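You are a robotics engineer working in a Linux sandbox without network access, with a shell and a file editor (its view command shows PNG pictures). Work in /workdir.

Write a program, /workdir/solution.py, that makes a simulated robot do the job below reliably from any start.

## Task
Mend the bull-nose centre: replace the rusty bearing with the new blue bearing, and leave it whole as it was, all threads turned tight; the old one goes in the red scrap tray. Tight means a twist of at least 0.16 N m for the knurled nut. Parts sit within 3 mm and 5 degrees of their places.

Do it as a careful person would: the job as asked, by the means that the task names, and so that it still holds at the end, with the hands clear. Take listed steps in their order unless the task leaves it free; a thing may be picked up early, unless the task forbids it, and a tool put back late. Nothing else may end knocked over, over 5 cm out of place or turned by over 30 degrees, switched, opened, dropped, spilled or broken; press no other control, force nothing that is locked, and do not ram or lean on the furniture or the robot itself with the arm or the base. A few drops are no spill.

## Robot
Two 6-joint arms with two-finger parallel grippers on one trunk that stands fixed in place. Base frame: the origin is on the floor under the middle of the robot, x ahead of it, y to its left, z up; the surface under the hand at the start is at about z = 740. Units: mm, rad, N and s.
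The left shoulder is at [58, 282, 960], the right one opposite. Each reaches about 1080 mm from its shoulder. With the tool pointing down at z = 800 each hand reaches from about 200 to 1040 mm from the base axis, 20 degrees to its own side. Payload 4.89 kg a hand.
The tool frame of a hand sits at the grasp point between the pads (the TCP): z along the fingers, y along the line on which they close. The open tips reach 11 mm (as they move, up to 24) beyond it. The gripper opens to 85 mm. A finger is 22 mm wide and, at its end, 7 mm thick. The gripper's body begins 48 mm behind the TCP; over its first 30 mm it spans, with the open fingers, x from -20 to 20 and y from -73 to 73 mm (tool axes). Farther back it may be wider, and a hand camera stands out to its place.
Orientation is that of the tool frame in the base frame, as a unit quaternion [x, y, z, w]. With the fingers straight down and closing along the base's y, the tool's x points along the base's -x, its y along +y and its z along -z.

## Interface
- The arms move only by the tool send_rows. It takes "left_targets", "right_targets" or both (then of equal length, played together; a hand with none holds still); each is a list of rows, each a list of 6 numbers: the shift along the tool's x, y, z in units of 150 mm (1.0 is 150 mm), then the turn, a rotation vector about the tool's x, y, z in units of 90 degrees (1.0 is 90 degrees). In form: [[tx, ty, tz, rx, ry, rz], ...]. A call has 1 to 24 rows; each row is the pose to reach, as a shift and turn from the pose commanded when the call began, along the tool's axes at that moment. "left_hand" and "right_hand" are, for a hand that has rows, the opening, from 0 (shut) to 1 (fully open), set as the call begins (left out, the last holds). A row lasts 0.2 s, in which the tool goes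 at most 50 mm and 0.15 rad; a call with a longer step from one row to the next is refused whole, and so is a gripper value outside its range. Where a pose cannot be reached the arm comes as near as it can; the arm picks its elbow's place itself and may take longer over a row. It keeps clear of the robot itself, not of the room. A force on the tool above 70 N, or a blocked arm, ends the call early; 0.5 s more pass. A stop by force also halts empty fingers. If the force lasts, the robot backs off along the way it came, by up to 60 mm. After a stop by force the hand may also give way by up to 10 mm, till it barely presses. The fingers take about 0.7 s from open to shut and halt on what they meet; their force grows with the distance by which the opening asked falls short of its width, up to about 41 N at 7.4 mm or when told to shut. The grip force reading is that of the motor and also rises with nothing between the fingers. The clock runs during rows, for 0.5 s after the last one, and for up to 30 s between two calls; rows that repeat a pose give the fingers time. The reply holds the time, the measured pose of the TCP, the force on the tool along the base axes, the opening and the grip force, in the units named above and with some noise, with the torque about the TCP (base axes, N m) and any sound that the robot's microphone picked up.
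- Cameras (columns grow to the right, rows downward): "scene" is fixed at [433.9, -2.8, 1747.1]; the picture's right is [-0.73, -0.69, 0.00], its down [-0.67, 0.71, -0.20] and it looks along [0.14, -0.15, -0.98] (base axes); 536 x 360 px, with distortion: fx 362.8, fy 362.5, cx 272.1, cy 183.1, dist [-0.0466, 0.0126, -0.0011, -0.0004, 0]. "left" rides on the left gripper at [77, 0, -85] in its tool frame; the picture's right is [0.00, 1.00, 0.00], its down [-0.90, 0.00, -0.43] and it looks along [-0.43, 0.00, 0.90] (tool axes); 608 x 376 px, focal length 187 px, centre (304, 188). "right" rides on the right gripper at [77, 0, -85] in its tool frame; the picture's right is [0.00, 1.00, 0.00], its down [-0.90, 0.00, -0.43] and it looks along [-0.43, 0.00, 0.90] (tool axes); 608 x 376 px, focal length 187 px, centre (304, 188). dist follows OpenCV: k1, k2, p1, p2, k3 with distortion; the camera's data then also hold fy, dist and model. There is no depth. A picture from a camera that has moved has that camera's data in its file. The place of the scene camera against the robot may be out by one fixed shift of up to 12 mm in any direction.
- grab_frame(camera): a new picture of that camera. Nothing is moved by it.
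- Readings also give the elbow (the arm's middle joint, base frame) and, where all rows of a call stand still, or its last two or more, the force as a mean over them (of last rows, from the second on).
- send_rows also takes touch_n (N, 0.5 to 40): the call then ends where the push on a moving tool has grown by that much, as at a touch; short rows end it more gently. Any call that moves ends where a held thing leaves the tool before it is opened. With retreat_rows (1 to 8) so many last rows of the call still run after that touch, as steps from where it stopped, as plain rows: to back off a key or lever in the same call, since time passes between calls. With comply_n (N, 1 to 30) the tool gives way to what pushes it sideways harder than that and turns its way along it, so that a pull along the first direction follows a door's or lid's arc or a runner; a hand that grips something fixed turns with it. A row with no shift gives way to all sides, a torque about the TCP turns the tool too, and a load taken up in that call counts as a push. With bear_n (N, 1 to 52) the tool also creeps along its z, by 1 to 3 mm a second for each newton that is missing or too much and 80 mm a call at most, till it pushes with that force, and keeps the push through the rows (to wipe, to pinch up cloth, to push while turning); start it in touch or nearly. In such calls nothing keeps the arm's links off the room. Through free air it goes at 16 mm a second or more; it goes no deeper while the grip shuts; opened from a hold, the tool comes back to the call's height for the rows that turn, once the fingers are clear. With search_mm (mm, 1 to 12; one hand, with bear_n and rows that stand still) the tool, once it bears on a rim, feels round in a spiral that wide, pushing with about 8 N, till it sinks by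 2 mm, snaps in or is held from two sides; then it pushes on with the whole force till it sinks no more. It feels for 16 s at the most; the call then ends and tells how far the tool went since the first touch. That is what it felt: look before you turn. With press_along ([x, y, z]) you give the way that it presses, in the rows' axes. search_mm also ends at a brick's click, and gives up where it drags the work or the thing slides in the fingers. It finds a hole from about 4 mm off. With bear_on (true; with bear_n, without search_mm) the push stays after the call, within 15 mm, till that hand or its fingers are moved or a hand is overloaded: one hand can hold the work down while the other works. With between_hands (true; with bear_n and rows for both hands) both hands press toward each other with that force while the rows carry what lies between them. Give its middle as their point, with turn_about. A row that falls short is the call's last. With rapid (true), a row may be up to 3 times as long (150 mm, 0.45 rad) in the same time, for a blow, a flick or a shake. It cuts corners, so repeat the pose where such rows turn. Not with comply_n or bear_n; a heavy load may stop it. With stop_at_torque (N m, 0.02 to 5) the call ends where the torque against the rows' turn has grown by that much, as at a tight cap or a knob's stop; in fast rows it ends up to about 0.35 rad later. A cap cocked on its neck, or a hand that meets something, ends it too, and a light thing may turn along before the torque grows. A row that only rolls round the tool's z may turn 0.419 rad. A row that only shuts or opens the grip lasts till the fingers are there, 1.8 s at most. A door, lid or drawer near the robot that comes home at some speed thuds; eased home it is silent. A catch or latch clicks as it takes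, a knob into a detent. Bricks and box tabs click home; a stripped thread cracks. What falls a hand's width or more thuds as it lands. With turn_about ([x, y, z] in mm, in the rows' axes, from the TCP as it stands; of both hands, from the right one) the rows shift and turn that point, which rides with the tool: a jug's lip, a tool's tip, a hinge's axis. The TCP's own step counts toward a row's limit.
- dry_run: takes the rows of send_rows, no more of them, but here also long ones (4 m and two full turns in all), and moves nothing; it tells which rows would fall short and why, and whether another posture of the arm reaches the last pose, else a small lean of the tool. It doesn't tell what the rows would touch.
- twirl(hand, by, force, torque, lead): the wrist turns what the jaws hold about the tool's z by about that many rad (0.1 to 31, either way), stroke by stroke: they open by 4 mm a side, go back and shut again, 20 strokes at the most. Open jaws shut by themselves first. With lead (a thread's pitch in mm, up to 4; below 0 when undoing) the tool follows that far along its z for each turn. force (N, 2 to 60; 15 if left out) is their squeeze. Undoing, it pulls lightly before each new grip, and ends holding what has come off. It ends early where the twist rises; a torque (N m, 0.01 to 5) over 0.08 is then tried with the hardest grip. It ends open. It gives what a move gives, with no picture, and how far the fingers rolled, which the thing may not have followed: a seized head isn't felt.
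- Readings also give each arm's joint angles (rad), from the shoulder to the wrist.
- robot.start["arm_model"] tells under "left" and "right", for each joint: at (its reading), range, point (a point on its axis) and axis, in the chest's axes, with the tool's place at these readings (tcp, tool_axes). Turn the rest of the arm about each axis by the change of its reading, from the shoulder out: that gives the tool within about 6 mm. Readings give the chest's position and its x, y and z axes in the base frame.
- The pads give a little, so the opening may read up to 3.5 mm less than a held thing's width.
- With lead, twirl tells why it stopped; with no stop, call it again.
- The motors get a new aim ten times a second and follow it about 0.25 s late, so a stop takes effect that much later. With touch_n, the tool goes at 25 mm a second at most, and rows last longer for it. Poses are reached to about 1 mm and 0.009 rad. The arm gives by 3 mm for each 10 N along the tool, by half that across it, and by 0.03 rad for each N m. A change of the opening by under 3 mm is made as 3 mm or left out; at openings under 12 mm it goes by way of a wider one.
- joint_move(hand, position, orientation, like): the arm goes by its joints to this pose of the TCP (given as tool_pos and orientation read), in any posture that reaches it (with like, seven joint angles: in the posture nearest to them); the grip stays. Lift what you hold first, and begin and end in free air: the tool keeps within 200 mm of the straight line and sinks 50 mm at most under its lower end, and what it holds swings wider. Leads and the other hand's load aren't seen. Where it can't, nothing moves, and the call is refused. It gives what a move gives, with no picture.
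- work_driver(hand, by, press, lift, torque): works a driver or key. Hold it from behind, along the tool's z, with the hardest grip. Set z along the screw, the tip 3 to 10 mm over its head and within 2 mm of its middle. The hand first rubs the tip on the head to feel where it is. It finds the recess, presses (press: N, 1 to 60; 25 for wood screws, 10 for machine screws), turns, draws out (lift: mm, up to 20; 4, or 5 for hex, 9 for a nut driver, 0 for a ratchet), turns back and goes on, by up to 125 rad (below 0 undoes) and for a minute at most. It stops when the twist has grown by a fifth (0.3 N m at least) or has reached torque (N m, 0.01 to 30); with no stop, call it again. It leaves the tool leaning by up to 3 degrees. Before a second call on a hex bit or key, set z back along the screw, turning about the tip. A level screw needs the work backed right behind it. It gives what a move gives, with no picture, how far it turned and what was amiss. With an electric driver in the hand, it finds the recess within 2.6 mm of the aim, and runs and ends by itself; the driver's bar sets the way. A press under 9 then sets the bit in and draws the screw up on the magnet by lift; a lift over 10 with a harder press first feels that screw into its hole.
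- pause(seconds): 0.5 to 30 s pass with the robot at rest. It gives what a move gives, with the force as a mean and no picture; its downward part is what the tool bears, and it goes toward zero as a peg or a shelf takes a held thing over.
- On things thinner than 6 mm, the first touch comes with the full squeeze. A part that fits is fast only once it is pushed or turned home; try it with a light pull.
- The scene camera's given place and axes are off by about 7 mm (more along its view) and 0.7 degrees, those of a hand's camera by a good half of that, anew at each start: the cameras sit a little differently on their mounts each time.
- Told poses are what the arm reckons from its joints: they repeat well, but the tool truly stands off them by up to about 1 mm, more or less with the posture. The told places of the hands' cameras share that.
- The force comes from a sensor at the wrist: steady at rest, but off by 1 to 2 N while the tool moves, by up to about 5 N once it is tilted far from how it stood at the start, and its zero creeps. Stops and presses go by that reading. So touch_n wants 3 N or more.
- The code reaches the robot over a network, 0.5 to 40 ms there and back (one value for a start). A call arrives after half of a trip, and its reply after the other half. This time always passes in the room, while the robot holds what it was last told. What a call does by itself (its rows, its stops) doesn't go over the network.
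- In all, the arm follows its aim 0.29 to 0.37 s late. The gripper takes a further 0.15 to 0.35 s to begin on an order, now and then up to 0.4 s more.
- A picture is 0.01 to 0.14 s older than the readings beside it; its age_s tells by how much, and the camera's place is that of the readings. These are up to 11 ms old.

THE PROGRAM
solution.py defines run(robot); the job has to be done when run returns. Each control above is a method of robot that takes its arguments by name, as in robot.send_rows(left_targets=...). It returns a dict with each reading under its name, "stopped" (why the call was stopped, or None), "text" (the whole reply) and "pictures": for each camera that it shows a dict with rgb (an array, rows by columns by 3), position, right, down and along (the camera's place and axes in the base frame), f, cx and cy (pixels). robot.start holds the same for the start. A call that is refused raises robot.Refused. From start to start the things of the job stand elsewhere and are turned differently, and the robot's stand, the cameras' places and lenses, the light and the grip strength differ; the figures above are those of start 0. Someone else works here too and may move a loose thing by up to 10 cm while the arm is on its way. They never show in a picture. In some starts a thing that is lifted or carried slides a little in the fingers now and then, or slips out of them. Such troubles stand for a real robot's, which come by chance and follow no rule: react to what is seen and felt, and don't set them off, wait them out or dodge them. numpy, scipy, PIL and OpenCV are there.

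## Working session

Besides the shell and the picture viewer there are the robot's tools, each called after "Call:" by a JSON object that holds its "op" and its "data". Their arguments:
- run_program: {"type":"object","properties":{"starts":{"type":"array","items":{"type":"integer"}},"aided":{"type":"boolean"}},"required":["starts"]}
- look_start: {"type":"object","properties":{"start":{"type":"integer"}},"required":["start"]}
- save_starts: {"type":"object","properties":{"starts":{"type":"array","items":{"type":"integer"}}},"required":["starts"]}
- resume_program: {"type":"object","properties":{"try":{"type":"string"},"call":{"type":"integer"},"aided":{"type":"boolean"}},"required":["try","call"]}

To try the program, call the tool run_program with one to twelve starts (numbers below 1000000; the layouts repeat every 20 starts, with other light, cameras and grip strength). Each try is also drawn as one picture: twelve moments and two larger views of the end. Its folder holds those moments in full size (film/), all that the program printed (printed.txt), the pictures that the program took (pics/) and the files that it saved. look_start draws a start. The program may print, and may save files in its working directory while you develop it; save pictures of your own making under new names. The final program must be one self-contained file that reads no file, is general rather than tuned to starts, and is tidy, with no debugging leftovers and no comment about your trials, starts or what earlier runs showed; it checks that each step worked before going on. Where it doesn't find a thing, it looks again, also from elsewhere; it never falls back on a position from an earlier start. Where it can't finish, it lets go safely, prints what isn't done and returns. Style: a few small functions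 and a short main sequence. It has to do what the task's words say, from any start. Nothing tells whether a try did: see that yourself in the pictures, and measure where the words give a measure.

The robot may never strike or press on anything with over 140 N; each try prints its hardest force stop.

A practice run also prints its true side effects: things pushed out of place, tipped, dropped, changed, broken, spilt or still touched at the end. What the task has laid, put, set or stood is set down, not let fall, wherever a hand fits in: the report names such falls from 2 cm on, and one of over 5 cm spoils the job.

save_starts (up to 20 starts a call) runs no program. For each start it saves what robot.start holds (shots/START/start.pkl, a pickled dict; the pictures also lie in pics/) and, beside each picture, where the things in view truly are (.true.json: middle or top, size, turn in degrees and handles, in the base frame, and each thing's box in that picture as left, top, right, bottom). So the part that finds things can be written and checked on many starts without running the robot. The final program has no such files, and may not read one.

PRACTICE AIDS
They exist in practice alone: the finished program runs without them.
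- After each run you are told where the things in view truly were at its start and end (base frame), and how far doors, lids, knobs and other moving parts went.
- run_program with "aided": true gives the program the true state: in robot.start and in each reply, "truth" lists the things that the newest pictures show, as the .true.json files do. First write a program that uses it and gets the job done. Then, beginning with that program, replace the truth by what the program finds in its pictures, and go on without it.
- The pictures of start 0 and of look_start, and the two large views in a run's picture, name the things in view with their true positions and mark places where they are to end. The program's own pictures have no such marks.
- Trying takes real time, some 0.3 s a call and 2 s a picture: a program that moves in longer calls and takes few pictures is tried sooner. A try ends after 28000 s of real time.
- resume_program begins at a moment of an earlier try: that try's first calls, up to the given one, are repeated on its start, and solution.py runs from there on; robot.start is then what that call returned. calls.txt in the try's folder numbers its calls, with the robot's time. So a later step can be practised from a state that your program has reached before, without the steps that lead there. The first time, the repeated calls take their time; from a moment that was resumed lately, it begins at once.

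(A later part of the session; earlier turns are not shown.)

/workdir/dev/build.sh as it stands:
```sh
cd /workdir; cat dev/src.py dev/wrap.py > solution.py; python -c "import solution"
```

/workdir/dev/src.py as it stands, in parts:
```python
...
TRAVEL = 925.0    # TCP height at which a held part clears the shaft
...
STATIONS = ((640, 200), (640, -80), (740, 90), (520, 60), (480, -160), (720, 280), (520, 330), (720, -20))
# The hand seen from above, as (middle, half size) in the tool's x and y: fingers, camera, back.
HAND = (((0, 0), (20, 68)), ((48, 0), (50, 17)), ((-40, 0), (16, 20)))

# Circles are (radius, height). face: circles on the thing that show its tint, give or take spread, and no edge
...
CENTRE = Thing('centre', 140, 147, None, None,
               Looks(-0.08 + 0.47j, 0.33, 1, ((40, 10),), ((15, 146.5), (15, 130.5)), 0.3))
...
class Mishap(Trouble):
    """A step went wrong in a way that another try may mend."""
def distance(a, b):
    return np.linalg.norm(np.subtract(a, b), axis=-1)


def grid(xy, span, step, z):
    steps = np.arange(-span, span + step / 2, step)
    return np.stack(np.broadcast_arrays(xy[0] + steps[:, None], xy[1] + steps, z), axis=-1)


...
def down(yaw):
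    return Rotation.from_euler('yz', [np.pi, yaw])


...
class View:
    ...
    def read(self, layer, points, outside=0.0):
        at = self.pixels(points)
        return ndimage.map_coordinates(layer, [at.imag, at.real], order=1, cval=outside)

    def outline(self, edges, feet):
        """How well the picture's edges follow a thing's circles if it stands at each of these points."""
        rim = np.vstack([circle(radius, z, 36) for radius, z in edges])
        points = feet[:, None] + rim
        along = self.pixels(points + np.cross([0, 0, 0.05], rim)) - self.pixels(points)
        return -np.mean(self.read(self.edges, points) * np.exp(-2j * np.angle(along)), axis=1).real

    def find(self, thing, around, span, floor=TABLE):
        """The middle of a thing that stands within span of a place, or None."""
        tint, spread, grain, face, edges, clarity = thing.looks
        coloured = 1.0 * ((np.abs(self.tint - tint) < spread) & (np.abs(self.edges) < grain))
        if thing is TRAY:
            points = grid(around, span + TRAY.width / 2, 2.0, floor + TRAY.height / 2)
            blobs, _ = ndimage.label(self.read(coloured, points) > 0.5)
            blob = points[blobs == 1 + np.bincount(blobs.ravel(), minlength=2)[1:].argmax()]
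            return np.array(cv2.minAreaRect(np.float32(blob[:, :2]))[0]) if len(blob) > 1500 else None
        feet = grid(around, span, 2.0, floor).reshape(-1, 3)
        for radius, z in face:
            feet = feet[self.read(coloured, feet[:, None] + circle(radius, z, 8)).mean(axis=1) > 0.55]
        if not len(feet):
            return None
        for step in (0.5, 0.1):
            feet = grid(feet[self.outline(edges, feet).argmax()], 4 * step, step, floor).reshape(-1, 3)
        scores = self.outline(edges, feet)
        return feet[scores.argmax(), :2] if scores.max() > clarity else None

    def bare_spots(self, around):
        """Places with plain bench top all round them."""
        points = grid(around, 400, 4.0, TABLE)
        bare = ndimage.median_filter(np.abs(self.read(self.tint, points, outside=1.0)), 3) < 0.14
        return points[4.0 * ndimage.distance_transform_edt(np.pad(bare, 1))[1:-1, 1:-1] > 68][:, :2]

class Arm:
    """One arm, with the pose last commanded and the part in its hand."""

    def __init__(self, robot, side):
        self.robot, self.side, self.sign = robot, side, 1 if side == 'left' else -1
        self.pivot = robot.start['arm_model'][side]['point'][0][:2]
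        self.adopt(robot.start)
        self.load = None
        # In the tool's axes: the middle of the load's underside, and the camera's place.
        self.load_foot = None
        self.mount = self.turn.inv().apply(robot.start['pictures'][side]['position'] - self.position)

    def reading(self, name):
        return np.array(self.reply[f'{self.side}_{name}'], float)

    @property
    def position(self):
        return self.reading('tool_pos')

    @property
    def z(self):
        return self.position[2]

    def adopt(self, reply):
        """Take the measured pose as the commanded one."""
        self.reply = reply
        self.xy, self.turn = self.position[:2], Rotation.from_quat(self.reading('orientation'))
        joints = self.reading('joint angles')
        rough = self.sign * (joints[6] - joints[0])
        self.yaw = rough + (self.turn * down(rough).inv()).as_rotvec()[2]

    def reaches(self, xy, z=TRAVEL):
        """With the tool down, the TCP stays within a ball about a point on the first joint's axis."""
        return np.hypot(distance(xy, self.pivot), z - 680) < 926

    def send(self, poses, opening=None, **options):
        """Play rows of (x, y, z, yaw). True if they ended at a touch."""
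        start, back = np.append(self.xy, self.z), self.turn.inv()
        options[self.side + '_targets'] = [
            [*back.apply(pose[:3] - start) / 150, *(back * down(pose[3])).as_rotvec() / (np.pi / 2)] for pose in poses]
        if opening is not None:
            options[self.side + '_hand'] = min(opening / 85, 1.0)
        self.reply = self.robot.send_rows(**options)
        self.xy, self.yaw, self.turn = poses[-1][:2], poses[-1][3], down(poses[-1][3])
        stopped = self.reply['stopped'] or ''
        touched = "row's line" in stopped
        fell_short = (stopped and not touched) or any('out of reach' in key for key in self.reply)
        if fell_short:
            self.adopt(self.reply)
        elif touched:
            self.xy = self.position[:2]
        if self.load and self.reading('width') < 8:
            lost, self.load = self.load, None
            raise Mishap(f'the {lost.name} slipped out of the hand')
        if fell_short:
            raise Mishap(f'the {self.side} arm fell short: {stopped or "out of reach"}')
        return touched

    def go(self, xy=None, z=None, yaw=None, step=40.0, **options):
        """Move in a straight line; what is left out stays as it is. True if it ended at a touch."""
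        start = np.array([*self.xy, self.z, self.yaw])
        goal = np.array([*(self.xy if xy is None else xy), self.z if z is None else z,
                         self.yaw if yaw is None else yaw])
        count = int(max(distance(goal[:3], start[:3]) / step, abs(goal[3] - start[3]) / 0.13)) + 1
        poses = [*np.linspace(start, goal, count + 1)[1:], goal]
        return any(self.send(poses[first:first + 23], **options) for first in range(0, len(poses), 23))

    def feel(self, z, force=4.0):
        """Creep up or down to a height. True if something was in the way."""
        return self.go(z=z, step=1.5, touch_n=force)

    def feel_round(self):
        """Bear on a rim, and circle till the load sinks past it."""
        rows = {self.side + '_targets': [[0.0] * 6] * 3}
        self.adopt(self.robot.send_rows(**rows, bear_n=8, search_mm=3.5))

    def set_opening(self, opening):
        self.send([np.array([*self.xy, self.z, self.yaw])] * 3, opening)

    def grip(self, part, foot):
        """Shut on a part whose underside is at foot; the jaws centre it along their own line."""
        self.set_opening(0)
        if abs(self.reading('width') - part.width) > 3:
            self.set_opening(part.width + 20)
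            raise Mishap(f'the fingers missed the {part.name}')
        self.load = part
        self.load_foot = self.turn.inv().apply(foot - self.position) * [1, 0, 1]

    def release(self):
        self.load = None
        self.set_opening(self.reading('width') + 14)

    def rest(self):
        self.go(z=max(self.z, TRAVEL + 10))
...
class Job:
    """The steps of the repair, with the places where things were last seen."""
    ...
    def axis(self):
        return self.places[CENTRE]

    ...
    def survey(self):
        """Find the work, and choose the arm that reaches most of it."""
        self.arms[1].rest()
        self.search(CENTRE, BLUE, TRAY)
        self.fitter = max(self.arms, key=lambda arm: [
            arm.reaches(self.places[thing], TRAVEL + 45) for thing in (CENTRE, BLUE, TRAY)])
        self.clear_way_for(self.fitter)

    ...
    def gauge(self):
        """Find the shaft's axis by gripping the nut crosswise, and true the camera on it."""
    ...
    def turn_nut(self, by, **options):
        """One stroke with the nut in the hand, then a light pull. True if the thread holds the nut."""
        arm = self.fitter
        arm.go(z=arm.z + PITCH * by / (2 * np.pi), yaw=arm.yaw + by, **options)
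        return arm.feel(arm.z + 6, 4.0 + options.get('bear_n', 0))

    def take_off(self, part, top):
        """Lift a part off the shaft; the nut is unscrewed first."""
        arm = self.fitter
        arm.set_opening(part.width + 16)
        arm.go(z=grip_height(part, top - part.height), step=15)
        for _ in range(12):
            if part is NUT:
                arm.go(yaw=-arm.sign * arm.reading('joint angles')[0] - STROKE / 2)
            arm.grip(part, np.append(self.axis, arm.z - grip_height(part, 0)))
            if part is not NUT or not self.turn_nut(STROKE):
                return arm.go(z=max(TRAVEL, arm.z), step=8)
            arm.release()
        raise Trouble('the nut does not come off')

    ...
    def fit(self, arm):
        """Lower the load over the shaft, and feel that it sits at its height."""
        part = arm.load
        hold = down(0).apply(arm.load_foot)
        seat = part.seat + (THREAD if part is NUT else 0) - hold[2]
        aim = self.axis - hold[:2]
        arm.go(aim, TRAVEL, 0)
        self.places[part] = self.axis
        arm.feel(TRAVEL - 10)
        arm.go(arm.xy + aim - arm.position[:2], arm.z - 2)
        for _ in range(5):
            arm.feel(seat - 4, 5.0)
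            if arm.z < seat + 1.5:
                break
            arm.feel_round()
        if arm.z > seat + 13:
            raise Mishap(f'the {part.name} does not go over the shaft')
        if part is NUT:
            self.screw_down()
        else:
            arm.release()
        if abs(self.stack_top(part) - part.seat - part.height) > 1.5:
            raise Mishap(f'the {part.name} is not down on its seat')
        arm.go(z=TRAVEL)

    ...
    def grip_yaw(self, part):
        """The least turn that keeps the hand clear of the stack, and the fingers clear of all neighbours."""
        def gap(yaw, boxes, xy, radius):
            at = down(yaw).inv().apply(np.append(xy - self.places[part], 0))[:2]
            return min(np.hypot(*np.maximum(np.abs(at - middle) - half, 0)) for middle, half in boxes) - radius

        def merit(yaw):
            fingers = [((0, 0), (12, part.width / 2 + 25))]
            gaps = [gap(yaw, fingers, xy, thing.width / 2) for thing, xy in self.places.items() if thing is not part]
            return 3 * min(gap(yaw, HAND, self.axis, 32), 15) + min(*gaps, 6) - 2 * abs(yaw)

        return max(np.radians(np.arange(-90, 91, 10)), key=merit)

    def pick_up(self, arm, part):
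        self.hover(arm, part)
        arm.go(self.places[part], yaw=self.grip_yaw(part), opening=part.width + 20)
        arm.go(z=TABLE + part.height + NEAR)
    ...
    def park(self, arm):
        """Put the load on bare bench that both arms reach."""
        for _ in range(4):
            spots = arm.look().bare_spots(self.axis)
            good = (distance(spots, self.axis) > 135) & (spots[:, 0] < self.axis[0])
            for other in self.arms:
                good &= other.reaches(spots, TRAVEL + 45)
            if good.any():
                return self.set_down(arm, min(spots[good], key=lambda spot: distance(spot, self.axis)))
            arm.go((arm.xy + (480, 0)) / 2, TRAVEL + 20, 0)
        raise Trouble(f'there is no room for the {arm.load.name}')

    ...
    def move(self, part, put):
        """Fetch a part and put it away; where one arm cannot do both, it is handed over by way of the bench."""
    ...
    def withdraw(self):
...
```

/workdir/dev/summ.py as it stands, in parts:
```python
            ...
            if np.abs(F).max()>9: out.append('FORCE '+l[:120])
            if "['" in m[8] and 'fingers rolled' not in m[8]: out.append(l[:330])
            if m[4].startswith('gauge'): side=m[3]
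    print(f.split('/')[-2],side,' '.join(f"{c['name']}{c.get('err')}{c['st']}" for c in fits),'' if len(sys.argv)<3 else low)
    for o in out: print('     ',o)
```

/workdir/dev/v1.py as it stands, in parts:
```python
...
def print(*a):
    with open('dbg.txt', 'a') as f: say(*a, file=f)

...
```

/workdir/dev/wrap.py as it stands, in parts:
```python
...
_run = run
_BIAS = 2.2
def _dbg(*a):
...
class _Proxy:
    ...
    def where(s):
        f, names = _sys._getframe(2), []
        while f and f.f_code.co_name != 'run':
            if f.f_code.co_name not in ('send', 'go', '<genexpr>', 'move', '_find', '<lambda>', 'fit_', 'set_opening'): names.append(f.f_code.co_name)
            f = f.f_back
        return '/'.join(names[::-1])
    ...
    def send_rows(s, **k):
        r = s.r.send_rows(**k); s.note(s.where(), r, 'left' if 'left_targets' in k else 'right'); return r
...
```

```bash
cd /workdir/dev && python - <<'E'
s=open('src.py').read()
def rep(a,b):
    global s
    assert s.count(a)==1,a
    s=s.replace(a,b)
rep('''        for step in (0.5, 0.1):
            feet = grid(feet[self.outline(edges, feet).argmax()], 4 * step, step, floor).reshape(-1, 3)
        scores = self.outline(edges, feet)
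        return feet[scores.argmax(), :2] if scores.max() > clarity else None
''','''        scores = self.outline(edges, feet)
        # The camera's distance is not exact, so neither is the size at which the thing shows.
        sizes = [np.multiply(edges, (size, 1)) for size in np.linspace(0.94, 1.06, 13)]
        for step in (0.5, 0.1):
            feet = grid(feet[scores.argmax()], 4 * step, step, floor).reshape(-1, 3)
            scores = np.max([self.outline(circles, feet) for circles in sizes], axis=0)
        return feet[scores.argmax(), :2] if scores.max() > clarity else None
''')
a=s.index("    @property\n    def z(self):"); b=s.index("    def grip(self, part, foot):")
s=s[:a]+'''    @property
    def z(self):
        return self.position[2]

    def adopt(self, reply):
        """Take the measured orientation as the commanded one."""
        self.reply = reply
        self.turn = Rotation.from_quat(self.reading('orientation'))
        joints = self.reading('joint angles')
        rough = self.sign * (joints[6] - joints[0])
        self.yaw = rough + (self.turn * down(rough).inv()).as_rotvec()[2]

    def reaches(self, xy, z=TRAVEL):
        """With the tool down, the TCP stays within a ball about a point on the first joint's axis."""
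        return np.hypot(distance(xy, self.pivot), z - 680) < 926

    def send(self, moves, opening=None, **options):
        """Play rows of (x, y, z, yaw), counted from where the tool is. True if they ended at a touch."""
        back = self.turn.inv()
        options[self.side + '_targets'] = [
            [*back.apply(move[:3]) / 150, *(back * down(self.yaw + move[3])).as_rotvec() / (np.pi / 2)] for move in moves]
        if opening is not None:
            options[self.side + '_hand'] = min(opening / 85, 1.0)
        self.reply = self.robot.send_rows(**options)
        self.yaw += moves[-1][3]
        self.turn = down(self.yaw)
        stopped = self.reply['stopped'] or ''
        touched = "row's line" in stopped
        if stopped and not touched:
            self.adopt(self.reply)
        if self.load and self.reading('width') < 8:
            lost, self.load = self.load, None
            raise Mishap(f'the {lost.name} slipped out of the hand')
        if any('out of reach' in key for key in self.reply):
            self.adopt(self.reply)
            raise Mishap(f'the {self.side} arm does not reach')
        if stopped and not touched and 'search_mm' not in options:
            raise Mishap(f'the {self.side} arm was stopped: {stopped}')
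        return touched

    def go(self, xy=None, z=None, yaw=None, step=40.0, **options):
        """Move in a straight line; what is left out stays as it is. True if it ended at a touch."""
        way = np.array([*((0, 0) if xy is None else xy - self.position[:2]),
                        0 if z is None else z - self.z, 0 if yaw is None else yaw - self.yaw])
        rows = int(max(np.linalg.norm(way[:3]) / step, abs(way[3]) / 0.13)) + 1
        calls = rows // 23 + 1
        moves = [*np.linspace(0, way / calls, rows // calls + 2)[1:], way / calls]
        return any(self.send(moves, **options) for _ in range(calls))

    def stay(self, opening=None, **options):
        self.send(np.zeros((3, 4)), opening, **options)

    def feel(self, z, force=4.0):
        """Creep up or down to a height. True if something was in the way."""
        return self.go(z=z, step=1.5, touch_n=force)

'''+s[b:]
s=s.replace('self.set_opening(','self.stay(').replace('arm.set_opening(','arm.stay(')
rep('''        return arm.feel(arm.z + 6, 4.0 + options.get('bear_n', 0))
''','''        level = arm.z
        arm.feel(level + 7, 4.0 + options.get('bear_n', 0))
        return arm.z < level + 2
''')
rep('''        arm.go(arm.xy + aim - arm.position[:2], arm.z - 2)
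        for _ in range(5):
            arm.feel(seat - 4, 5.0)
            if arm.z < seat + 1.5:
                break
            arm.feel_round()
''','''        arm.go(aim, arm.z - 2)
        for snags in range(5):
            arm.feel(seat - 4, 5.0)
            if arm.z < seat + 1.5:
                break
            if snags == 2:
                arm.stay(bear_n=8, search_mm=3.5)
            else:
                arm.go(z=arm.z + 1)
''')
rep("arm.go((arm.xy + (480, 0)) / 2, TRAVEL + 20, 0)","arm.go((arm.position[:2] + (480, 0)) / 2, TRAVEL + 20, 0)")
rep('"""One arm, with the pose last commanded and the part in its hand."""','"""One arm, with the orientation last commanded and the part in its hand."""')
open('src.py','w').write(s)
w=open('wrap.py').read()
w=w.replace("_BIAS = 2.2","_BIAS = 0").replace("'set_opening'","'stay'")
open('wrap.py','w').write(w)
E
grep -n "\.xy" src.py
python - <<'E'
# rows per call check
for rows in range(1,200):
    calls=rows//23+1; n=rows//calls+1
    assert n+1<=24 and n*calls>=rows,(rows,calls,n)
print('ok')
E
cat > clr.py <<'E'

def run(robot):
    job = Job(robot); job.survey(); job.gauge(); arm = job.fitter; ax = job.axis
    # approach from the robot's side (-x); angle = direction of the axis in the tool frame
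    for opening in (50,):
      for ang in (180, 165, 150, 135, 120, 105, 90, 60, 45, 30):
        yaw = np.radians(180 - ang) * arm.sign
        arm.go(z=TRAVEL + 25); arm.go(ax + (0, -165 * arm.sign * -1), TRAVEL + 25, 0, opening=opening)
        side = np.array([0, arm.sign]); yaw = (np.radians(ang) - np.pi / 2) * -arm.sign
        arm.go(yaw=yaw); arm.go(z=775, step=5, touch_n=5)
        t = arm.go(ax + side * 44, step=2, touch_n=4)
        rel = arm.turn.inv().apply([*(ax - arm.position[:2]), 0])
        print(opening, ang, t, arm.z, 'dist %.1f' % distance(ax, arm.position[:2]), rel.round(0), arm.reading('contact_force'), arm.reading('moment'))
        arm.go(ax + side * 165, step=10)
    job.withdraw()
E
cat src.py clr.py > ../solution.py; grep -E "TRUTH" ../runs/019_start2[1-9]/dbg.txt | awk -F: '!s[$1]++' | head -3
```

```text
ok
../runs/019_start21/dbg.txt:      TRUTH blue bearing [662.0, 19.0, 745.0] tilt 0
../runs/019_start22/dbg.txt:      TRUTH blue bearing [604.0, 171.0, 745.0] tilt 0
../runs/019_start24/dbg.txt:      TRUTH blue bearing [664.0, -35.0, 745.0] tilt 0
```

Call:
{"op": "run_program", "data": {"starts": [32], "aided": true}}

```text
start 32: the program ran to its end; ended at 366 s after 115 calls; force stops 0; side effects: none; picture: runs/021_start32/film.png
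truly, at the start (base frame, mm): blue bearing middle [585.0, -111.0, 745.0], turned -91.0 degrees; centre cone middle [690.0, -50.0, 839.0], turned -90.0 degrees; brass clamp collar middle [690.0, -50.0, 862.0], turned -90.0 degrees; knurled nut middle [690.0, -50.0, 878.0], turned -90.0 degrees; centre scrap top [648.0, -351.0, 744.0], turned -95.0 degrees; red scrap tray middle [648.0, -351.0, 752.0], turned -95.0 degrees
truly, at the end (base frame, mm): blue bearing middle [585.0, -111.0, 745.0], turned -91.0 degrees; centre cone middle [690.0, -50.0, 839.0], turned -84.0 degrees; brass clamp collar middle [690.0, -50.0, 862.0], turned -85.0 degrees; knurled nut middle [690.0, -50.0, 878.0], turned -90.0 degrees; centre scrap top [648.0, -351.0, 744.0], turned -95.0 degrees; red scrap tray middle [648.0, -351.0, 752.0], turned -95.0 degrees
50 180 True 775.3 dist 72.6 [-73.   0.   0.] [ 0.2 -0.6  1.3] [0.1  0.03 0.  ]
50 165 True 775.1 dist 74.6 [-72.  20.   0.] [ 0.  -0.1  0.5] [0.01 0.   0.  ]
50 150 True 775.3 dist 67.3 [-58.  34.   0.] [ 1.6 -0.4  1.2] [ 0.1   0.13 -0.07]
50 135 True 775.2 dist 59.8 [-42.  42.   0.] [-0.1 -0.4  0. ] [-0.02  0.    0.01]
50 120 True 775.3 dist 79.4 [-41.  68.   0.] [-0.9  0.3  0.7] [-0.04 -0.05  0.07]
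50 105 True 775.2 dist 94.1 [-24.  91.   0.] [-0.8  0.   0. ] [-0.02 -0.12  0.  ]
50 90 True 775.3 dist 94.3 [ 0. 94. -0.] [-0.1  0.2  0.4] [-0.03 -0.02  0.  ]
50 60 True 775.3 dist 78.8 [40. 68. -0.] [0.9 0.1 0.1] [-0.02  0.06 -0.05]
50 45 True 774.9 dist 59.6 [42. 42. -0.] [ 0.5 -0.5 -0.1] [-0.01 -0.01 -0.03]
50 30 True 775.1 dist 53.1 [46. 26. -0.] [-0.4  0.1 -0.1] [-0.04 -0.09 -0.02]
```

```bash
cd /workdir/dev && python - <<'E'
s=open('src.py').read()
def rep(a,b):
    global s
    assert s.count(a)==1,a
    s=s.replace(a,b)
rep('''# The hand seen from above, as (middle, half size) in the tool's x and y: fingers, camera, back.
HAND = (((0, 0), (20, 68)), ((48, 0), (50, 17)), ((-40, 0), (16, 20)))
''','''# How near a hand on the bench can come to the shaft, by the shaft's bearing from the camera's side (degrees).
ELBOW_ROOM = {0: 125, 22: 120, 30: 55, 45: 60, 60: 80, 80: 95, 105: 95, 120: 80, 135: 60, 160: 75, 180: 73}
''')
a=s.index("        def gap(yaw, boxes"); b=s.index("        return max(np.radians(np.arange(-90")
s=s[:a]+'''        def merit(yaw):
            x, y = {}, {}
            for thing, xy in self.places.items():
                x[thing], y[thing], _ = down(yaw).inv().apply([*xy - self.places[part], 0])
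            room = np.interp(np.degrees(np.arctan2(abs(y[CENTRE]), x[CENTRE])), *zip(*ELBOW_ROOM.items()))
            gaps = [np.hypot(max(abs(x[thing]) - 12, 0), max(abs(y[thing]) - part.width / 2 - 20, 0)) - thing.width / 2
                    for thing in self.places if thing is not part]
            return 3 * min(np.hypot(x[CENTRE], y[CENTRE]) - room, 15) + min(*gaps, 6) - 2 * abs(yaw)

'''+s[b:]
rep("np.arange(-90, 91, 10)","np.arange(-90, 91, 5)")
open('src.py','w').write(s)
t=open('summ.py').read()
t=t.replace("""if "['" in m[8] and 'fingers rolled' not in m[8]: out.append(l[:330])""","""if "['" in m[8] and 'fingers rolled' not in m[8] and 'since the first' not in m[8]: out.append(l[:75]+' '+m[8][:70])""")
t=t.replace("for o in out: print('     ',o)","for o in out[:14]: print('     ',o)")
open('summ.py','w').write(t)
E
sh build.sh
```

```text
(no output)
```

Call:
{"op": "run_program", "data": {"starts": [35,36,37,38,39,40,41,42,43,44,45,46], "aided": true}}

```text
start 35: the program ran to its end; ended at 699 s after 243 calls; force stops 0; side effects: none; picture: runs/022_start35/film.png
truly, at the start (base frame, mm): blue bearing middle [488.0, -1.0, 745.0], turned 103.0 degrees; centre cone middle [640.0, 50.0, 839.0], turned -90.0 degrees; brass clamp collar middle [640.0, 50.0, 862.0], turned -90.0 degrees; knurled nut middle [640.0, 50.0, 878.0], turned -90.0 degrees; centre scrap top [527.0, -236.0, 744.0], turned -77.0 degrees; red scrap tray middle [527.0, -236.0, 752.0], turned -77.0 degrees
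truly, at the end (base frame, mm): blue bearing middle [640.0, 50.0, 849.0], turned 104.0 degrees; centre cone middle [640.0, 50.0, 839.0], turned -92.0 degrees; brass clamp collar middle [640.0, 50.0, 862.0], turned -90.0 degrees; knurled nut middle [640.0, 50.0, 879.0], turned -31.0 degrees; rusty bearing middle [533.0, -237.0, 749.0], turned -90.0 degrees; centre scrap top [527.0, -236.0, 744.0], turned -77.0 degrees; red scrap tray middle [527.0, -236.0, 752.0], turned -77.0 degrees
Trying again: the cone is no longer there.
Done: the blue bearing is in, the nut is tight and the rusty bearing is in the tray.

start 36: the program ran to its end; ended at 682 s after 235 calls; force stops 0; side effects: none; picture: runs/022_start36/film.png
truly, at the start (base frame, mm): blue bearing middle [806.0, -147.0, 745.0], turned 138.0 degrees; centre cone middle [740.0, -50.0, 839.0], turned -90.0 degrees; brass clamp collar middle [740.0, -50.0, 862.0], turned -90.0 degrees; knurled nut middle [740.0, -50.0, 878.0], turned -90.0 degrees; centre scrap top [866.0, -284.0, 744.0], turned -91.0 degrees
truly, at the end (base frame, mm): blue bearing middle [740.0, -50.0, 849.0], turned 137.0 degrees; centre cone middle [740.0, -50.0, 839.0], turned -90.0 degrees; brass clamp collar middle [740.0, -50.0, 862.0], turned -90.0 degrees; knurled nut middle [740.0, -50.0, 879.0], turned -11.0 degrees; rusty bearing middle [869.0, -284.0, 749.0], turned -90.0 degrees; centre scrap top [866.0, -284.0, 744.0], turned -91.0 degrees
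Done: the blue bearing is in, the nut is tight and the rusty bearing is in the tray.

start 37: the program ran to its end; ended at 762 s after 276 calls; force stops 0; side effects: none; picture: runs/022_start37/film.png
truly, at the start (base frame, mm): blue bearing middle [720.0, -87.0, 745.0], turned 97.0 degrees; centre cone middle [640.0, 50.0, 839.0], turned -90.0 degrees; brass clamp collar middle [640.0, 50.0, 862.0], turned -90.0 degrees; knurled nut middle [640.0, 50.0, 878.0], turned -90.0 degrees; centre scrap top [515.0, -154.0, 744.0], turned -100.0 degrees; red scrap tray middle [515.0, -154.0, 752.0], turned -100.0 degrees; leaflet middle [894.0, 103.0, 873.0], turned -94.0 degrees
truly, at the end (base frame, mm): blue bearing middle [640.0, 50.0, 849.0], turned 120.0 degrees; centre cone middle [641.0, 50.0, 839.0], turned -90.0 degrees; brass clamp collar middle [640.0, 50.0, 862.0], turned -89.0 degrees; knurled nut middle [640.0, 50.0, 878.0], turned -32.0 degrees; rusty bearing middle [519.0, -155.0, 749.0], turned -90.0 degrees; centre scrap top [515.0, -154.0, 744.0], turned -100.0 degrees
Trying again: the right arm was stopped: stopped in row 9 (right hand): the held thing left the tool; the commanded pose is now the measured one.
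Trying again: the cone slipped out of the hand.
Trying again: the right arm was stopped: stopped in row 4 (right hand): the held thing left the tool; the commanded pose is now the measured one.
Trying again: the blue bearing slipped out of the hand.
Trying again: the collar slipped out of the hand.
Done: the blue bearing is in, the nut is tight and the rusty bearing is in the tray.

start 38: the program ran to its end; ended at 712 s after 239 calls; force stops 0; side effects: none; picture: runs/022_start38/film.png
truly, at the start (base frame, mm): blue bearing middle [766.0, 0.0, 745.0], turned -65.0 degrees; centre cone middle [640.0, 0.0, 839.0], turned -90.0 degrees; brass clamp collar middle [640.0, 0.0, 862.0], turned -90.0 degrees; knurled nut middle [640.0, 0.0, 878.0], turned -90.0 degrees; centre scrap top [644.0, -251.0, 744.0], turned -123.0 degrees; red scrap tray middle [644.0, -251.0, 752.0], turned -123.0 degrees
truly, at the end (base frame, mm): blue bearing middle [640.0, 0.0, 849.0], turned -41.0 degrees; centre cone middle [640.0, 0.0, 839.0], turned -90.0 degrees; brass clamp collar middle [640.0, 0.0, 862.0], turned -90.0 degrees; knurled nut middle [640.0, 0.0, 878.0], turned -26.0 degrees; rusty bearing middle [646.0, -253.0, 749.0], turned -80.0 degrees; centre scrap top [644.0, -251.0, 744.0], turned -123.0 degrees
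Done: the blue bearing is in, the nut is tight and the rusty bearing is in the tray.

start 39: the program ran to its end; ended at 696 s after 235 calls; force stops 0; side effects: none; picture: runs/022_start39/film.png
truly, at the start (base frame, mm): blue bearing middle [573.0, -85.0, 745.0], turned 152.0 degrees; centre cone middle [640.0, 50.0, 839.0], turned -90.0 degrees; brass clamp collar middle [640.0, 50.0, 862.0], turned -90.0 degrees; knurled nut middle [640.0, 50.0, 878.0], turned -90.0 degrees; centre scrap top [679.0, -280.0, 744.0], turned -91.0 degrees; red scrap tray middle [679.0, -280.0, 752.0], turned -91.0 degrees; leaflet middle [836.0, 78.0, 873.0], turned -86.0 degrees
truly, at the end (base frame, mm): blue bearing middle [640.0, 50.0, 849.0], turned 152.0 degrees; centre cone middle [640.0, 50.0, 839.0], turned -90.0 degrees; brass clamp collar middle [640.0, 50.0, 862.0], turned -90.0 degrees; knurled nut middle [640.0, 50.0, 878.0], turned -32.0 degrees; rusty bearing middle [683.0, -283.0, 749.0], turned -90.0 degrees; centre scrap top [679.0, -280.0, 744.0], turned -91.0 degrees
Done: the blue bearing is in, the nut is tight and the rusty bearing is in the tray.

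start 40: the program ran to its end; ended at 679 s after 234 calls; force stops 0; side effects: none; picture: runs/022_start40/film.png
truly, at the start (base frame, mm): blue bearing middle [525.0, 41.0, 745.0], turned -58.0 degrees; centre cone middle [640.0, 50.0, 839.0], turned -90.0 degrees; brass clamp collar middle [640.0, 50.0, 862.0], turned -90.0 degrees; knurled nut middle [640.0, 50.0, 878.0], turned -90.0 degrees; centre scrap top [667.0, -128.0, 744.0], turned 137.0 degrees; red scrap tray middle [667.0, -128.0, 752.0], turned 137.0 degrees
truly, at the end (base frame, mm): blue bearing middle [640.0, 50.0, 849.0], turned -58.0 degrees; centre cone middle [639.0, 50.0, 839.0], turned -90.0 degrees; brass clamp collar middle [640.0, 50.0, 862.0], turned -89.0 degrees; knurled nut middle [640.0, 50.0, 879.0], turned -27.0 degrees; rusty bearing middle [669.0, -128.0, 749.0], turned -90.0 degrees; centre scrap top [667.0, -128.0, 744.0], turned 137.0 degrees
Done: the blue bearing is in, the nut is tight and the rusty bearing is in the tray.

start 41: the program ran to its end; ended at 749 s after 271 calls; force stops 0; side effects: none; picture: runs/022_start41/film.png
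truly, at the start (base frame, mm): blue bearing middle [662.0, 19.0, 745.0], turned 162.0 degrees; centre cone middle [740.0, 50.0, 839.0], turned -90.0 degrees; brass clamp collar middle [740.0, 50.0, 862.0], turned -90.0 degrees; knurled nut middle [740.0, 50.0, 878.0], turned -90.0 degrees; centre scrap top [758.0, -95.0, 744.0], turned -5.0 degrees
truly, at the end (base frame, mm): blue bearing middle [740.0, 50.0, 849.0], turned 172.0 degrees; centre cone middle [740.0, 50.0, 839.0], turned -91.0 degrees; brass clamp collar middle [740.0, 50.0, 862.0], turned -85.0 degrees; knurled nut middle [740.0, 50.0, 879.0], turned -4.0 degrees; rusty bearing middle [765.0, -97.0, 749.0], turned -89.0 degrees; centre scrap top [758.0, -95.0, 744.0], turned -5.0 degrees
Trying again: the right arm was stopped: stopped in row 5 (right hand): the held thing left the tool; the commanded pose is now the measured one.
Trying again: the nut slipped out of the hand.
Done: the blue bearing is in, the nut is tight and the rusty bearing is in the tray.

start 42: the program ran to its end; ended at 720 s after 244 calls; force stops 0; side effects: none; picture: runs/022_start42/film.png
truly, at the start (base frame, mm): blue bearing middle [604.0, 171.0, 745.0], turned -31.0 degrees; centre cone middle [640.0, 50.0, 839.0], turned -90.0 degrees; brass clamp collar middle [640.0, 50.0, 862.0], turned -90.0 degrees; knurled nut middle [640.0, 50.0, 878.0], turned -90.0 degrees; centre scrap top [661.0, -175.0, 744.0], turned -66.0 degrees; red scrap tray middle [661.0, -175.0, 752.0], turned -66.0 degrees
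truly, at the end (base frame, mm): blue bearing middle [640.0, 50.0, 849.0], turned -30.0 degrees; centre cone middle [640.0, 50.0, 839.0], turned -95.0 degrees; brass clamp collar middle [640.0, 50.0, 862.0], turned -90.0 degrees; knurled nut middle [640.0, 50.0, 878.0], turned -32.0 degrees; rusty bearing middle [664.0, -175.0, 749.0], turned -89.0 degrees; centre scrap top [661.0, -175.0, 744.0], turned -66.0 degrees
Done: the blue bearing is in, the nut is tight and the rusty bearing is in the tray.

start 43: the program ran to its end; ended at 694 s after 235 calls; force stops 0; side effects: none; picture: runs/022_start43/film.png
truly, at the start (base frame, mm): blue bearing middle [609.0, -70.0, 745.0], turned 6.0 degrees; centre cone middle [690.0, 0.0, 839.0], turned -90.0 degrees; brass clamp collar middle [690.0, 0.0, 862.0], turned -90.0 degrees; knurled nut middle [690.0, 0.0, 878.0], turned -90.0 degrees; centre scrap top [561.0, -267.0, 744.0], turned -126.0 degrees; red scrap tray middle [561.0, -267.0, 752.0], turned -126.0 degrees
truly, at the end (base frame, mm): blue bearing middle [690.0, 0.0, 849.0], turned 0.0 degrees; centre cone middle [690.0, 0.0, 839.0], turned -90.0 degrees; brass clamp collar middle [690.0, 0.0, 862.0], turned -90.0 degrees; knurled nut middle [690.0, 0.0, 879.0], turned -26.0 degrees; rusty bearing middle [566.0, -267.0, 749.0], turned -90.0 degrees; centre scrap top [561.0, -267.0, 744.0], turned -126.0 degrees; red scrap tray middle [561.0, -267.0, 752.0], turned -126.0 degrees
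Done: the blue bearing is in, the nut is tight and the rusty bearing is in the tray.

start 44: the program ran to its end; ended at 756 s after 266 calls; force stops 0; side effects: none; picture: runs/022_start44/film.png
truly, at the start (base frame, mm): blue bearing middle [664.0, -35.0, 745.0], turned -100.0 degrees; centre cone middle [840.0, 50.0, 839.0], turned -90.0 degrees; brass clamp collar middle [840.0, 50.0, 862.0], turned -90.0 degrees; knurled nut middle [840.0, 50.0, 878.0], turned -90.0 degrees; centre scrap top [899.0, -159.0, 744.0], turned -100.0 degrees
truly, at the end (base frame, mm): centre cone middle [840.0, 50.0, 839.0], turned -90.0 degrees; brass clamp collar middle [840.0, 50.0, 862.0], turned -97.0 degrees; knurled nut middle [840.0, 50.0, 879.0], turned 28.0 degrees; rusty bearing middle [904.0, -160.0, 749.0], turned -91.0 degrees; centre scrap top [899.0, -159.0, 744.0], turned -100.0 degrees
Done: the blue bearing is in, the nut is tight and the rusty bearing is in the tray.

start 45: the program ran to its end; ended at 678 s after 235 calls; force stops 0; side effects: none; picture: runs/022_start45/film.png
truly, at the start (base frame, mm): blue bearing middle [640.0, 28.0, 745.0], turned 7.0 degrees; centre cone middle [740.0, 0.0, 839.0], turned -90.0 degrees; brass clamp collar middle [740.0, 0.0, 862.0], turned -90.0 degrees; knurled nut middle [740.0, 0.0, 878.0], turned -90.0 degrees; centre scrap top [594.0, -216.0, 744.0], turned 9.0 degrees; red scrap tray middle [594.0, -216.0, 752.0], turned 9.0 degrees
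truly, at the end (base frame, mm): blue bearing middle [740.0, 1.0, 849.0], turned 8.0 degrees; centre cone middle [740.0, 1.0, 839.0], turned -90.0 degrees; brass clamp collar middle [740.0, 0.0, 862.0], turned -90.0 degrees; knurled nut middle [740.0, 0.0, 879.0], turned -16.0 degrees; rusty bearing middle [594.0, -216.0, 749.0], turned -90.0 degrees; centre scrap top [594.0, -216.0, 744.0], turned 9.0 degrees
Done: the blue bearing is in, the nut is tight and the rusty bearing is in the tray.

start 46: the program ran to its end; ended at 699 s after 239 calls; force stops 0; side effects: none; picture: runs/022_start46/film.png
truly, at the start (base frame, mm): blue bearing middle [828.0, 51.0, 745.0], turned -160.0 degrees; centre cone middle [740.0, 50.0, 839.0], turned -90.0 degrees; brass clamp collar middle [740.0, 50.0, 862.0], turned -90.0 degrees; knurled nut middle [740.0, 50.0, 878.0], turned -90.0 degrees; centre scrap top [508.0, -86.0, 744.0], turned 64.0 degrees; red scrap tray middle [508.0, -86.0, 752.0], turned 64.0 degrees
truly, at the end (base frame, mm): centre cone middle [740.0, 50.0, 839.0], turned -90.0 degrees; brass clamp collar middle [740.0, 50.0, 862.0], turned -90.0 degrees; knurled nut middle [740.0, 50.0, 878.0], turned 16.0 degrees; rusty bearing middle [513.0, -87.0, 749.0], turned -90.0 degrees; centre scrap top [508.0, -86.0, 744.0], turned 64.0 degrees
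Done: the blue bearing is in, the nut is tight and the rusty bearing is in the tray.
```

```bash
cd /workdir; python dev/summ.py 022 | cut -c1-200; grep -h -B2 -A3 "left the tool" runs/022_start{37,41}/dbg.txt | grep -v "^!!!" | cut -c1-120
```

```text
022_start35 r blue[ 0.1 -0.1][0.0] cone[0.6 0.4][0.0] coll[0.3 0.1][-0.3] nut[-0.4 -0.3][-0.1] 
      166 fetch/pick_up !!! Mishap the cone is no longer there
022_start36 r blue[0.3 0.1][0.1] cone[0.2 0. ][0.4] coll[0.1 0. ][-0.6] nut[0.1 0.2][-0.6] 
022_start37 r blueNone[] blue[-0.4  0. ][-0.2] cone[ 0.6 -0.1][31.7, -0.2] coll[-0.2  0.1][0.0] nut[-0.2 -0.2][-0.1] 
      115 t=309 r park/set_down [636.1, -225.4, 925.5] F=[0.1, 0.4, -0.5] w=45.6     ['heard: thud', 'stopped in row 9 (right hand): the held thing left
      115 park/set_down !!! Mishap the right arm was stopped: stopped in row 9 (right hand): the held thing left the tool; the commanded pose is now the measured one
      117 free_hands/park/set_down !!! Mishap the cone slipped out of the hand
      165 t=397 r fit [668.4, 2.8, 924.2] F=[0.5, 0.3, -0.3] w=12.9   ['heard: th    ['heard: thud', 'stopped in row 4 (right hand): the held thing left
      165 fit !!! Mishap the right arm was stopped: stopped in row 4 (right hand): the held thing left the tool; the commanded pose is now the measured one
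      167 free_hands/park !!! Mishap the blue bearing slipped out of the hand
      225 t=523 r fetch/pick_up [536.1, 234.4, 862.6] F=[0.6, 0.5, -0.9] w=0.0       ['stopped in row 5 (right hand): the held thing left the tool; the 
      225 fetch/pick_up !!! Mishap the collar slipped out of the hand
022_start38 r blue[0.3 0. ][-0.1] cone[ 0.7 -0.6][25.3, 24.8, 24.3, 0.2] coll[ 0.7 -0.2][-0.2] nut[-0.2 -0.2][0.0] 
      FORCE 225 t=545 r fit/screw_down/turn_nut/feel [640.1, -0.4, 903.4] F=[-2.2, -2.5, -9.7] w=29.0   
022_start39 r blue[0.5 0.2][0.2] cone[ 0.6 -0.1][0.0] coll[ 0.1 -0.3][-0.2] nut[0. 0.][-0.4] 
022_start40 r blue[0.  0.2][0.1] cone[0.  0.2][-0.1] coll[ 0.4 -0.3][-0.2] nut[-0.6  0. ][-0.1] 
022_start41 r blue[0.3 0.2][-0.1] cone[ 1.  -0.2][3.9, 3.9, 3.8, 4.0, 3.9] coll[ 0.7 -0.1][-0.2] nut[0.7 0.1][-0.3] 
      133 t=340 r fetch/take_off [740.9, 50.4, 895.2] F=[0.4, -0.3, 0.4] w=9.6       ['stopped in row 5 (right hand): the held thing left the tool; the 
      133 fetch/take_off !!! Mishap the right arm was stopped: stopped in row 5 (right hand): the held thing left the tool; the commanded pose is now the measured one
      239 t=557 r fetch/pick_up [695.6, 179.6, 911.1] F=[0.0, -0.5, -0.2] w=0.0      ['stopped in row 8 (right hand): the held thing left the tool; the 
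      239 fetch/pick_up !!! Mishap the nut slipped out of the hand
022_start42 r blue[0.2 0.2][0.1] cone[ 0.6 -0.4][2.4, 2.4, 2.4, 2.4, 2.4] coll[0.2 0. ][-0.2] nut[0. 0.][-0.4] 
022_start43 r blue[ 0.3 -0.1][0.0] cone[0.1 0.3][0.0] coll[ 0.5 -0.1][-0.2] nut[ 0.  -0.1][-0.2] 
022_start44 l blue[-0.3 -0.3][0.2] cone[ 0.  -0.5][-0.1] coll[ 0.  -0.2][0.1] nut[0.5 0. ][0.0] 
022_start45 r blue[-0.6 -0.5][-0.1] cone[0.  0.4][0.0] coll[-0.5  0. ][-0.3] nut[-0.8 -0.3][-0.1] 
022_start46 l blue[0.2 0.1][-0.2] cone[ 0.3 -0.2][-0.1] coll[0.6 0.1][0.0] nut[0. 0.][0.2] 
      TRUTH thrust bearing [640.0, 50.0, 824.0] tilt 0
      TRUTH centre cone [640.0, 50.0, 921.0] tilt 1
115 t=309 r park/set_down [636.1, -225.4, 925.5] F=[0.1, 0.4, -0.5] w=45.6   ['heard: thud', 'stopped in row 9 (right ha
      TRUTH spacer sleeve [640.0, 50.0, 837.0] tilt 0
      TRUTH centre cone [647.0, -126.0, 759.0] tilt 0
117 t=310 r free_hands/park/set_down [635.3, -217.9, 925.5] F=[0.1, 0.7, 0.5] w=0.0   
--
164 t=396 r fetch/pick_up [719.9, -86.3, 925.0] F=[0.5, 0.9, -1.2] w=34.8   
      FIT blue bearing aim [640.4, 50.1] seat 868.3
165 t=397 r fit [668.4, 2.8, 924.2] F=[0.5, 0.3, -0.3] w=12.9   ['heard: thud', 'stopped in row 4 (right hand): the held
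      TRUTH blue bearing [698.0, -47.0, 745.0] tilt 0
167 t=399 r free_hands/park [574.0, 1.8, 944.8] F=[0.7, 0.1, -0.5] w=0.0   
--
224 t=522 r fetch/pick_up/grip [536.0, 234.2, 768.6] F=[0.7, 0.2, -0.1] w=33.9   
      GRIP collar foot [-0.4 -0.  28.6] yaw 0.00
225 t=523 r fetch/pick_up [536.1, 234.4, 862.6] F=[0.6, 0.5, -0.9] w=0.0   ['stopped in row 5 (right hand): the held thi
226 t=525 r free_hands [536.1, 234.5, 925.6] F=[0.4, 0.2, -0.8] w=0.0   
227 t=526 r fetch/pick_up/hover [538.2, 233.4, 925.0] F=[0.5, 0.8, -0.8] w=0.0   
--
132 t=338 r fetch/take_off/grip [740.4, 50.5, 868.7] F=[0.3, 0.1, 0.5] w=34.8   
      GRIP rusty bearing foot [ 0.5  0.  24.4] yaw 0.00
133 t=340 r fetch/take_off [740.9, 50.4, 895.2] F=[0.4, -0.3, 0.4] w=9.6   ['stopped in row 5 (right hand): the held thi
134 t=341 r free_hands [740.9, 50.4, 895.2] F=[-1.3, -0.7, 0.1] w=9.6 TOUCH  
135 t=343 r free_hands/release [740.9, 50.5, 895.2] F=[-0.3, -0.5, -0.1] w=23.1   
136 t=344 r free_hands [740.8, 50.5, 925.0] F=[-0.1, -0.2, -0.3] w=23.1   
--
238 t=555 r fetch/pick_up/grip [696.5, 179.9, 765.4] F=[0.1, -0.7, 0.4] w=28.9   
      GRIP nut foot [ 0.4 -0.  25.4] yaw 0.00
239 t=557 r fetch/pick_up [695.6, 179.6, 911.1] F=[0.0, -0.5, -0.2] w=0.0   ['stopped in row 8 (right hand): the held th
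240 t=558 r free_hands [695.4, 179.4, 924.9] F=[-0.1, -0.4, -0.1] w=0.0   
241 t=560 r fetch/pick_up/hover [694.6, 178.5, 924.8] F=[0.0, -0.3, 0.3] w=0.0   
```

```bash
cd /workdir/dev && python - <<'E'
s=open('src.py').read()
def rep(a,b):
    global s
    assert s.count(a)==1,a
    s=s.replace(a,b)
rep('''        if stopped and not touched:
            self.adopt(self.reply)
        if self.load and self.reading('width') < 8:
            lost, self.load = self.load, None
            raise Mishap(f'the {lost.name} slipped out of the hand')
        if any('out of reach' in key for key in self.reply):
            self.adopt(self.reply)
            raise Mishap(f'the {self.side} arm does not reach')
        if stopped and not touched and 'search_mm' not in options:
            raise Mishap(f'the {self.side} arm was stopped: {stopped}')
        return touched
''','''        fell_short = (stopped and not touched) or any('out of reach' in key for key in self.reply)
        if fell_short:
            self.adopt(self.reply)
        if self.load and ('left the tool' in stopped or self.reading('width') < self.load.width / 2):
            raise Mishap(f'the {self.release().name} slipped out of the hand')
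        if fell_short and 'search_mm' not in options:
            raise Mishap(f'the {self.side} arm fell short ({stopped or "out of reach"})')
        return touched
''')
rep('''    def release(self):
        self.load = None
        self.stay(self.reading('width') + 14)
''','''    def release(self):
        part, self.load = self.load, None
        self.stay(self.reading('width') + 14)
        return part
''')
open('src.py','w').write(s)
E
sh build.sh
```

```text
(no output)
```

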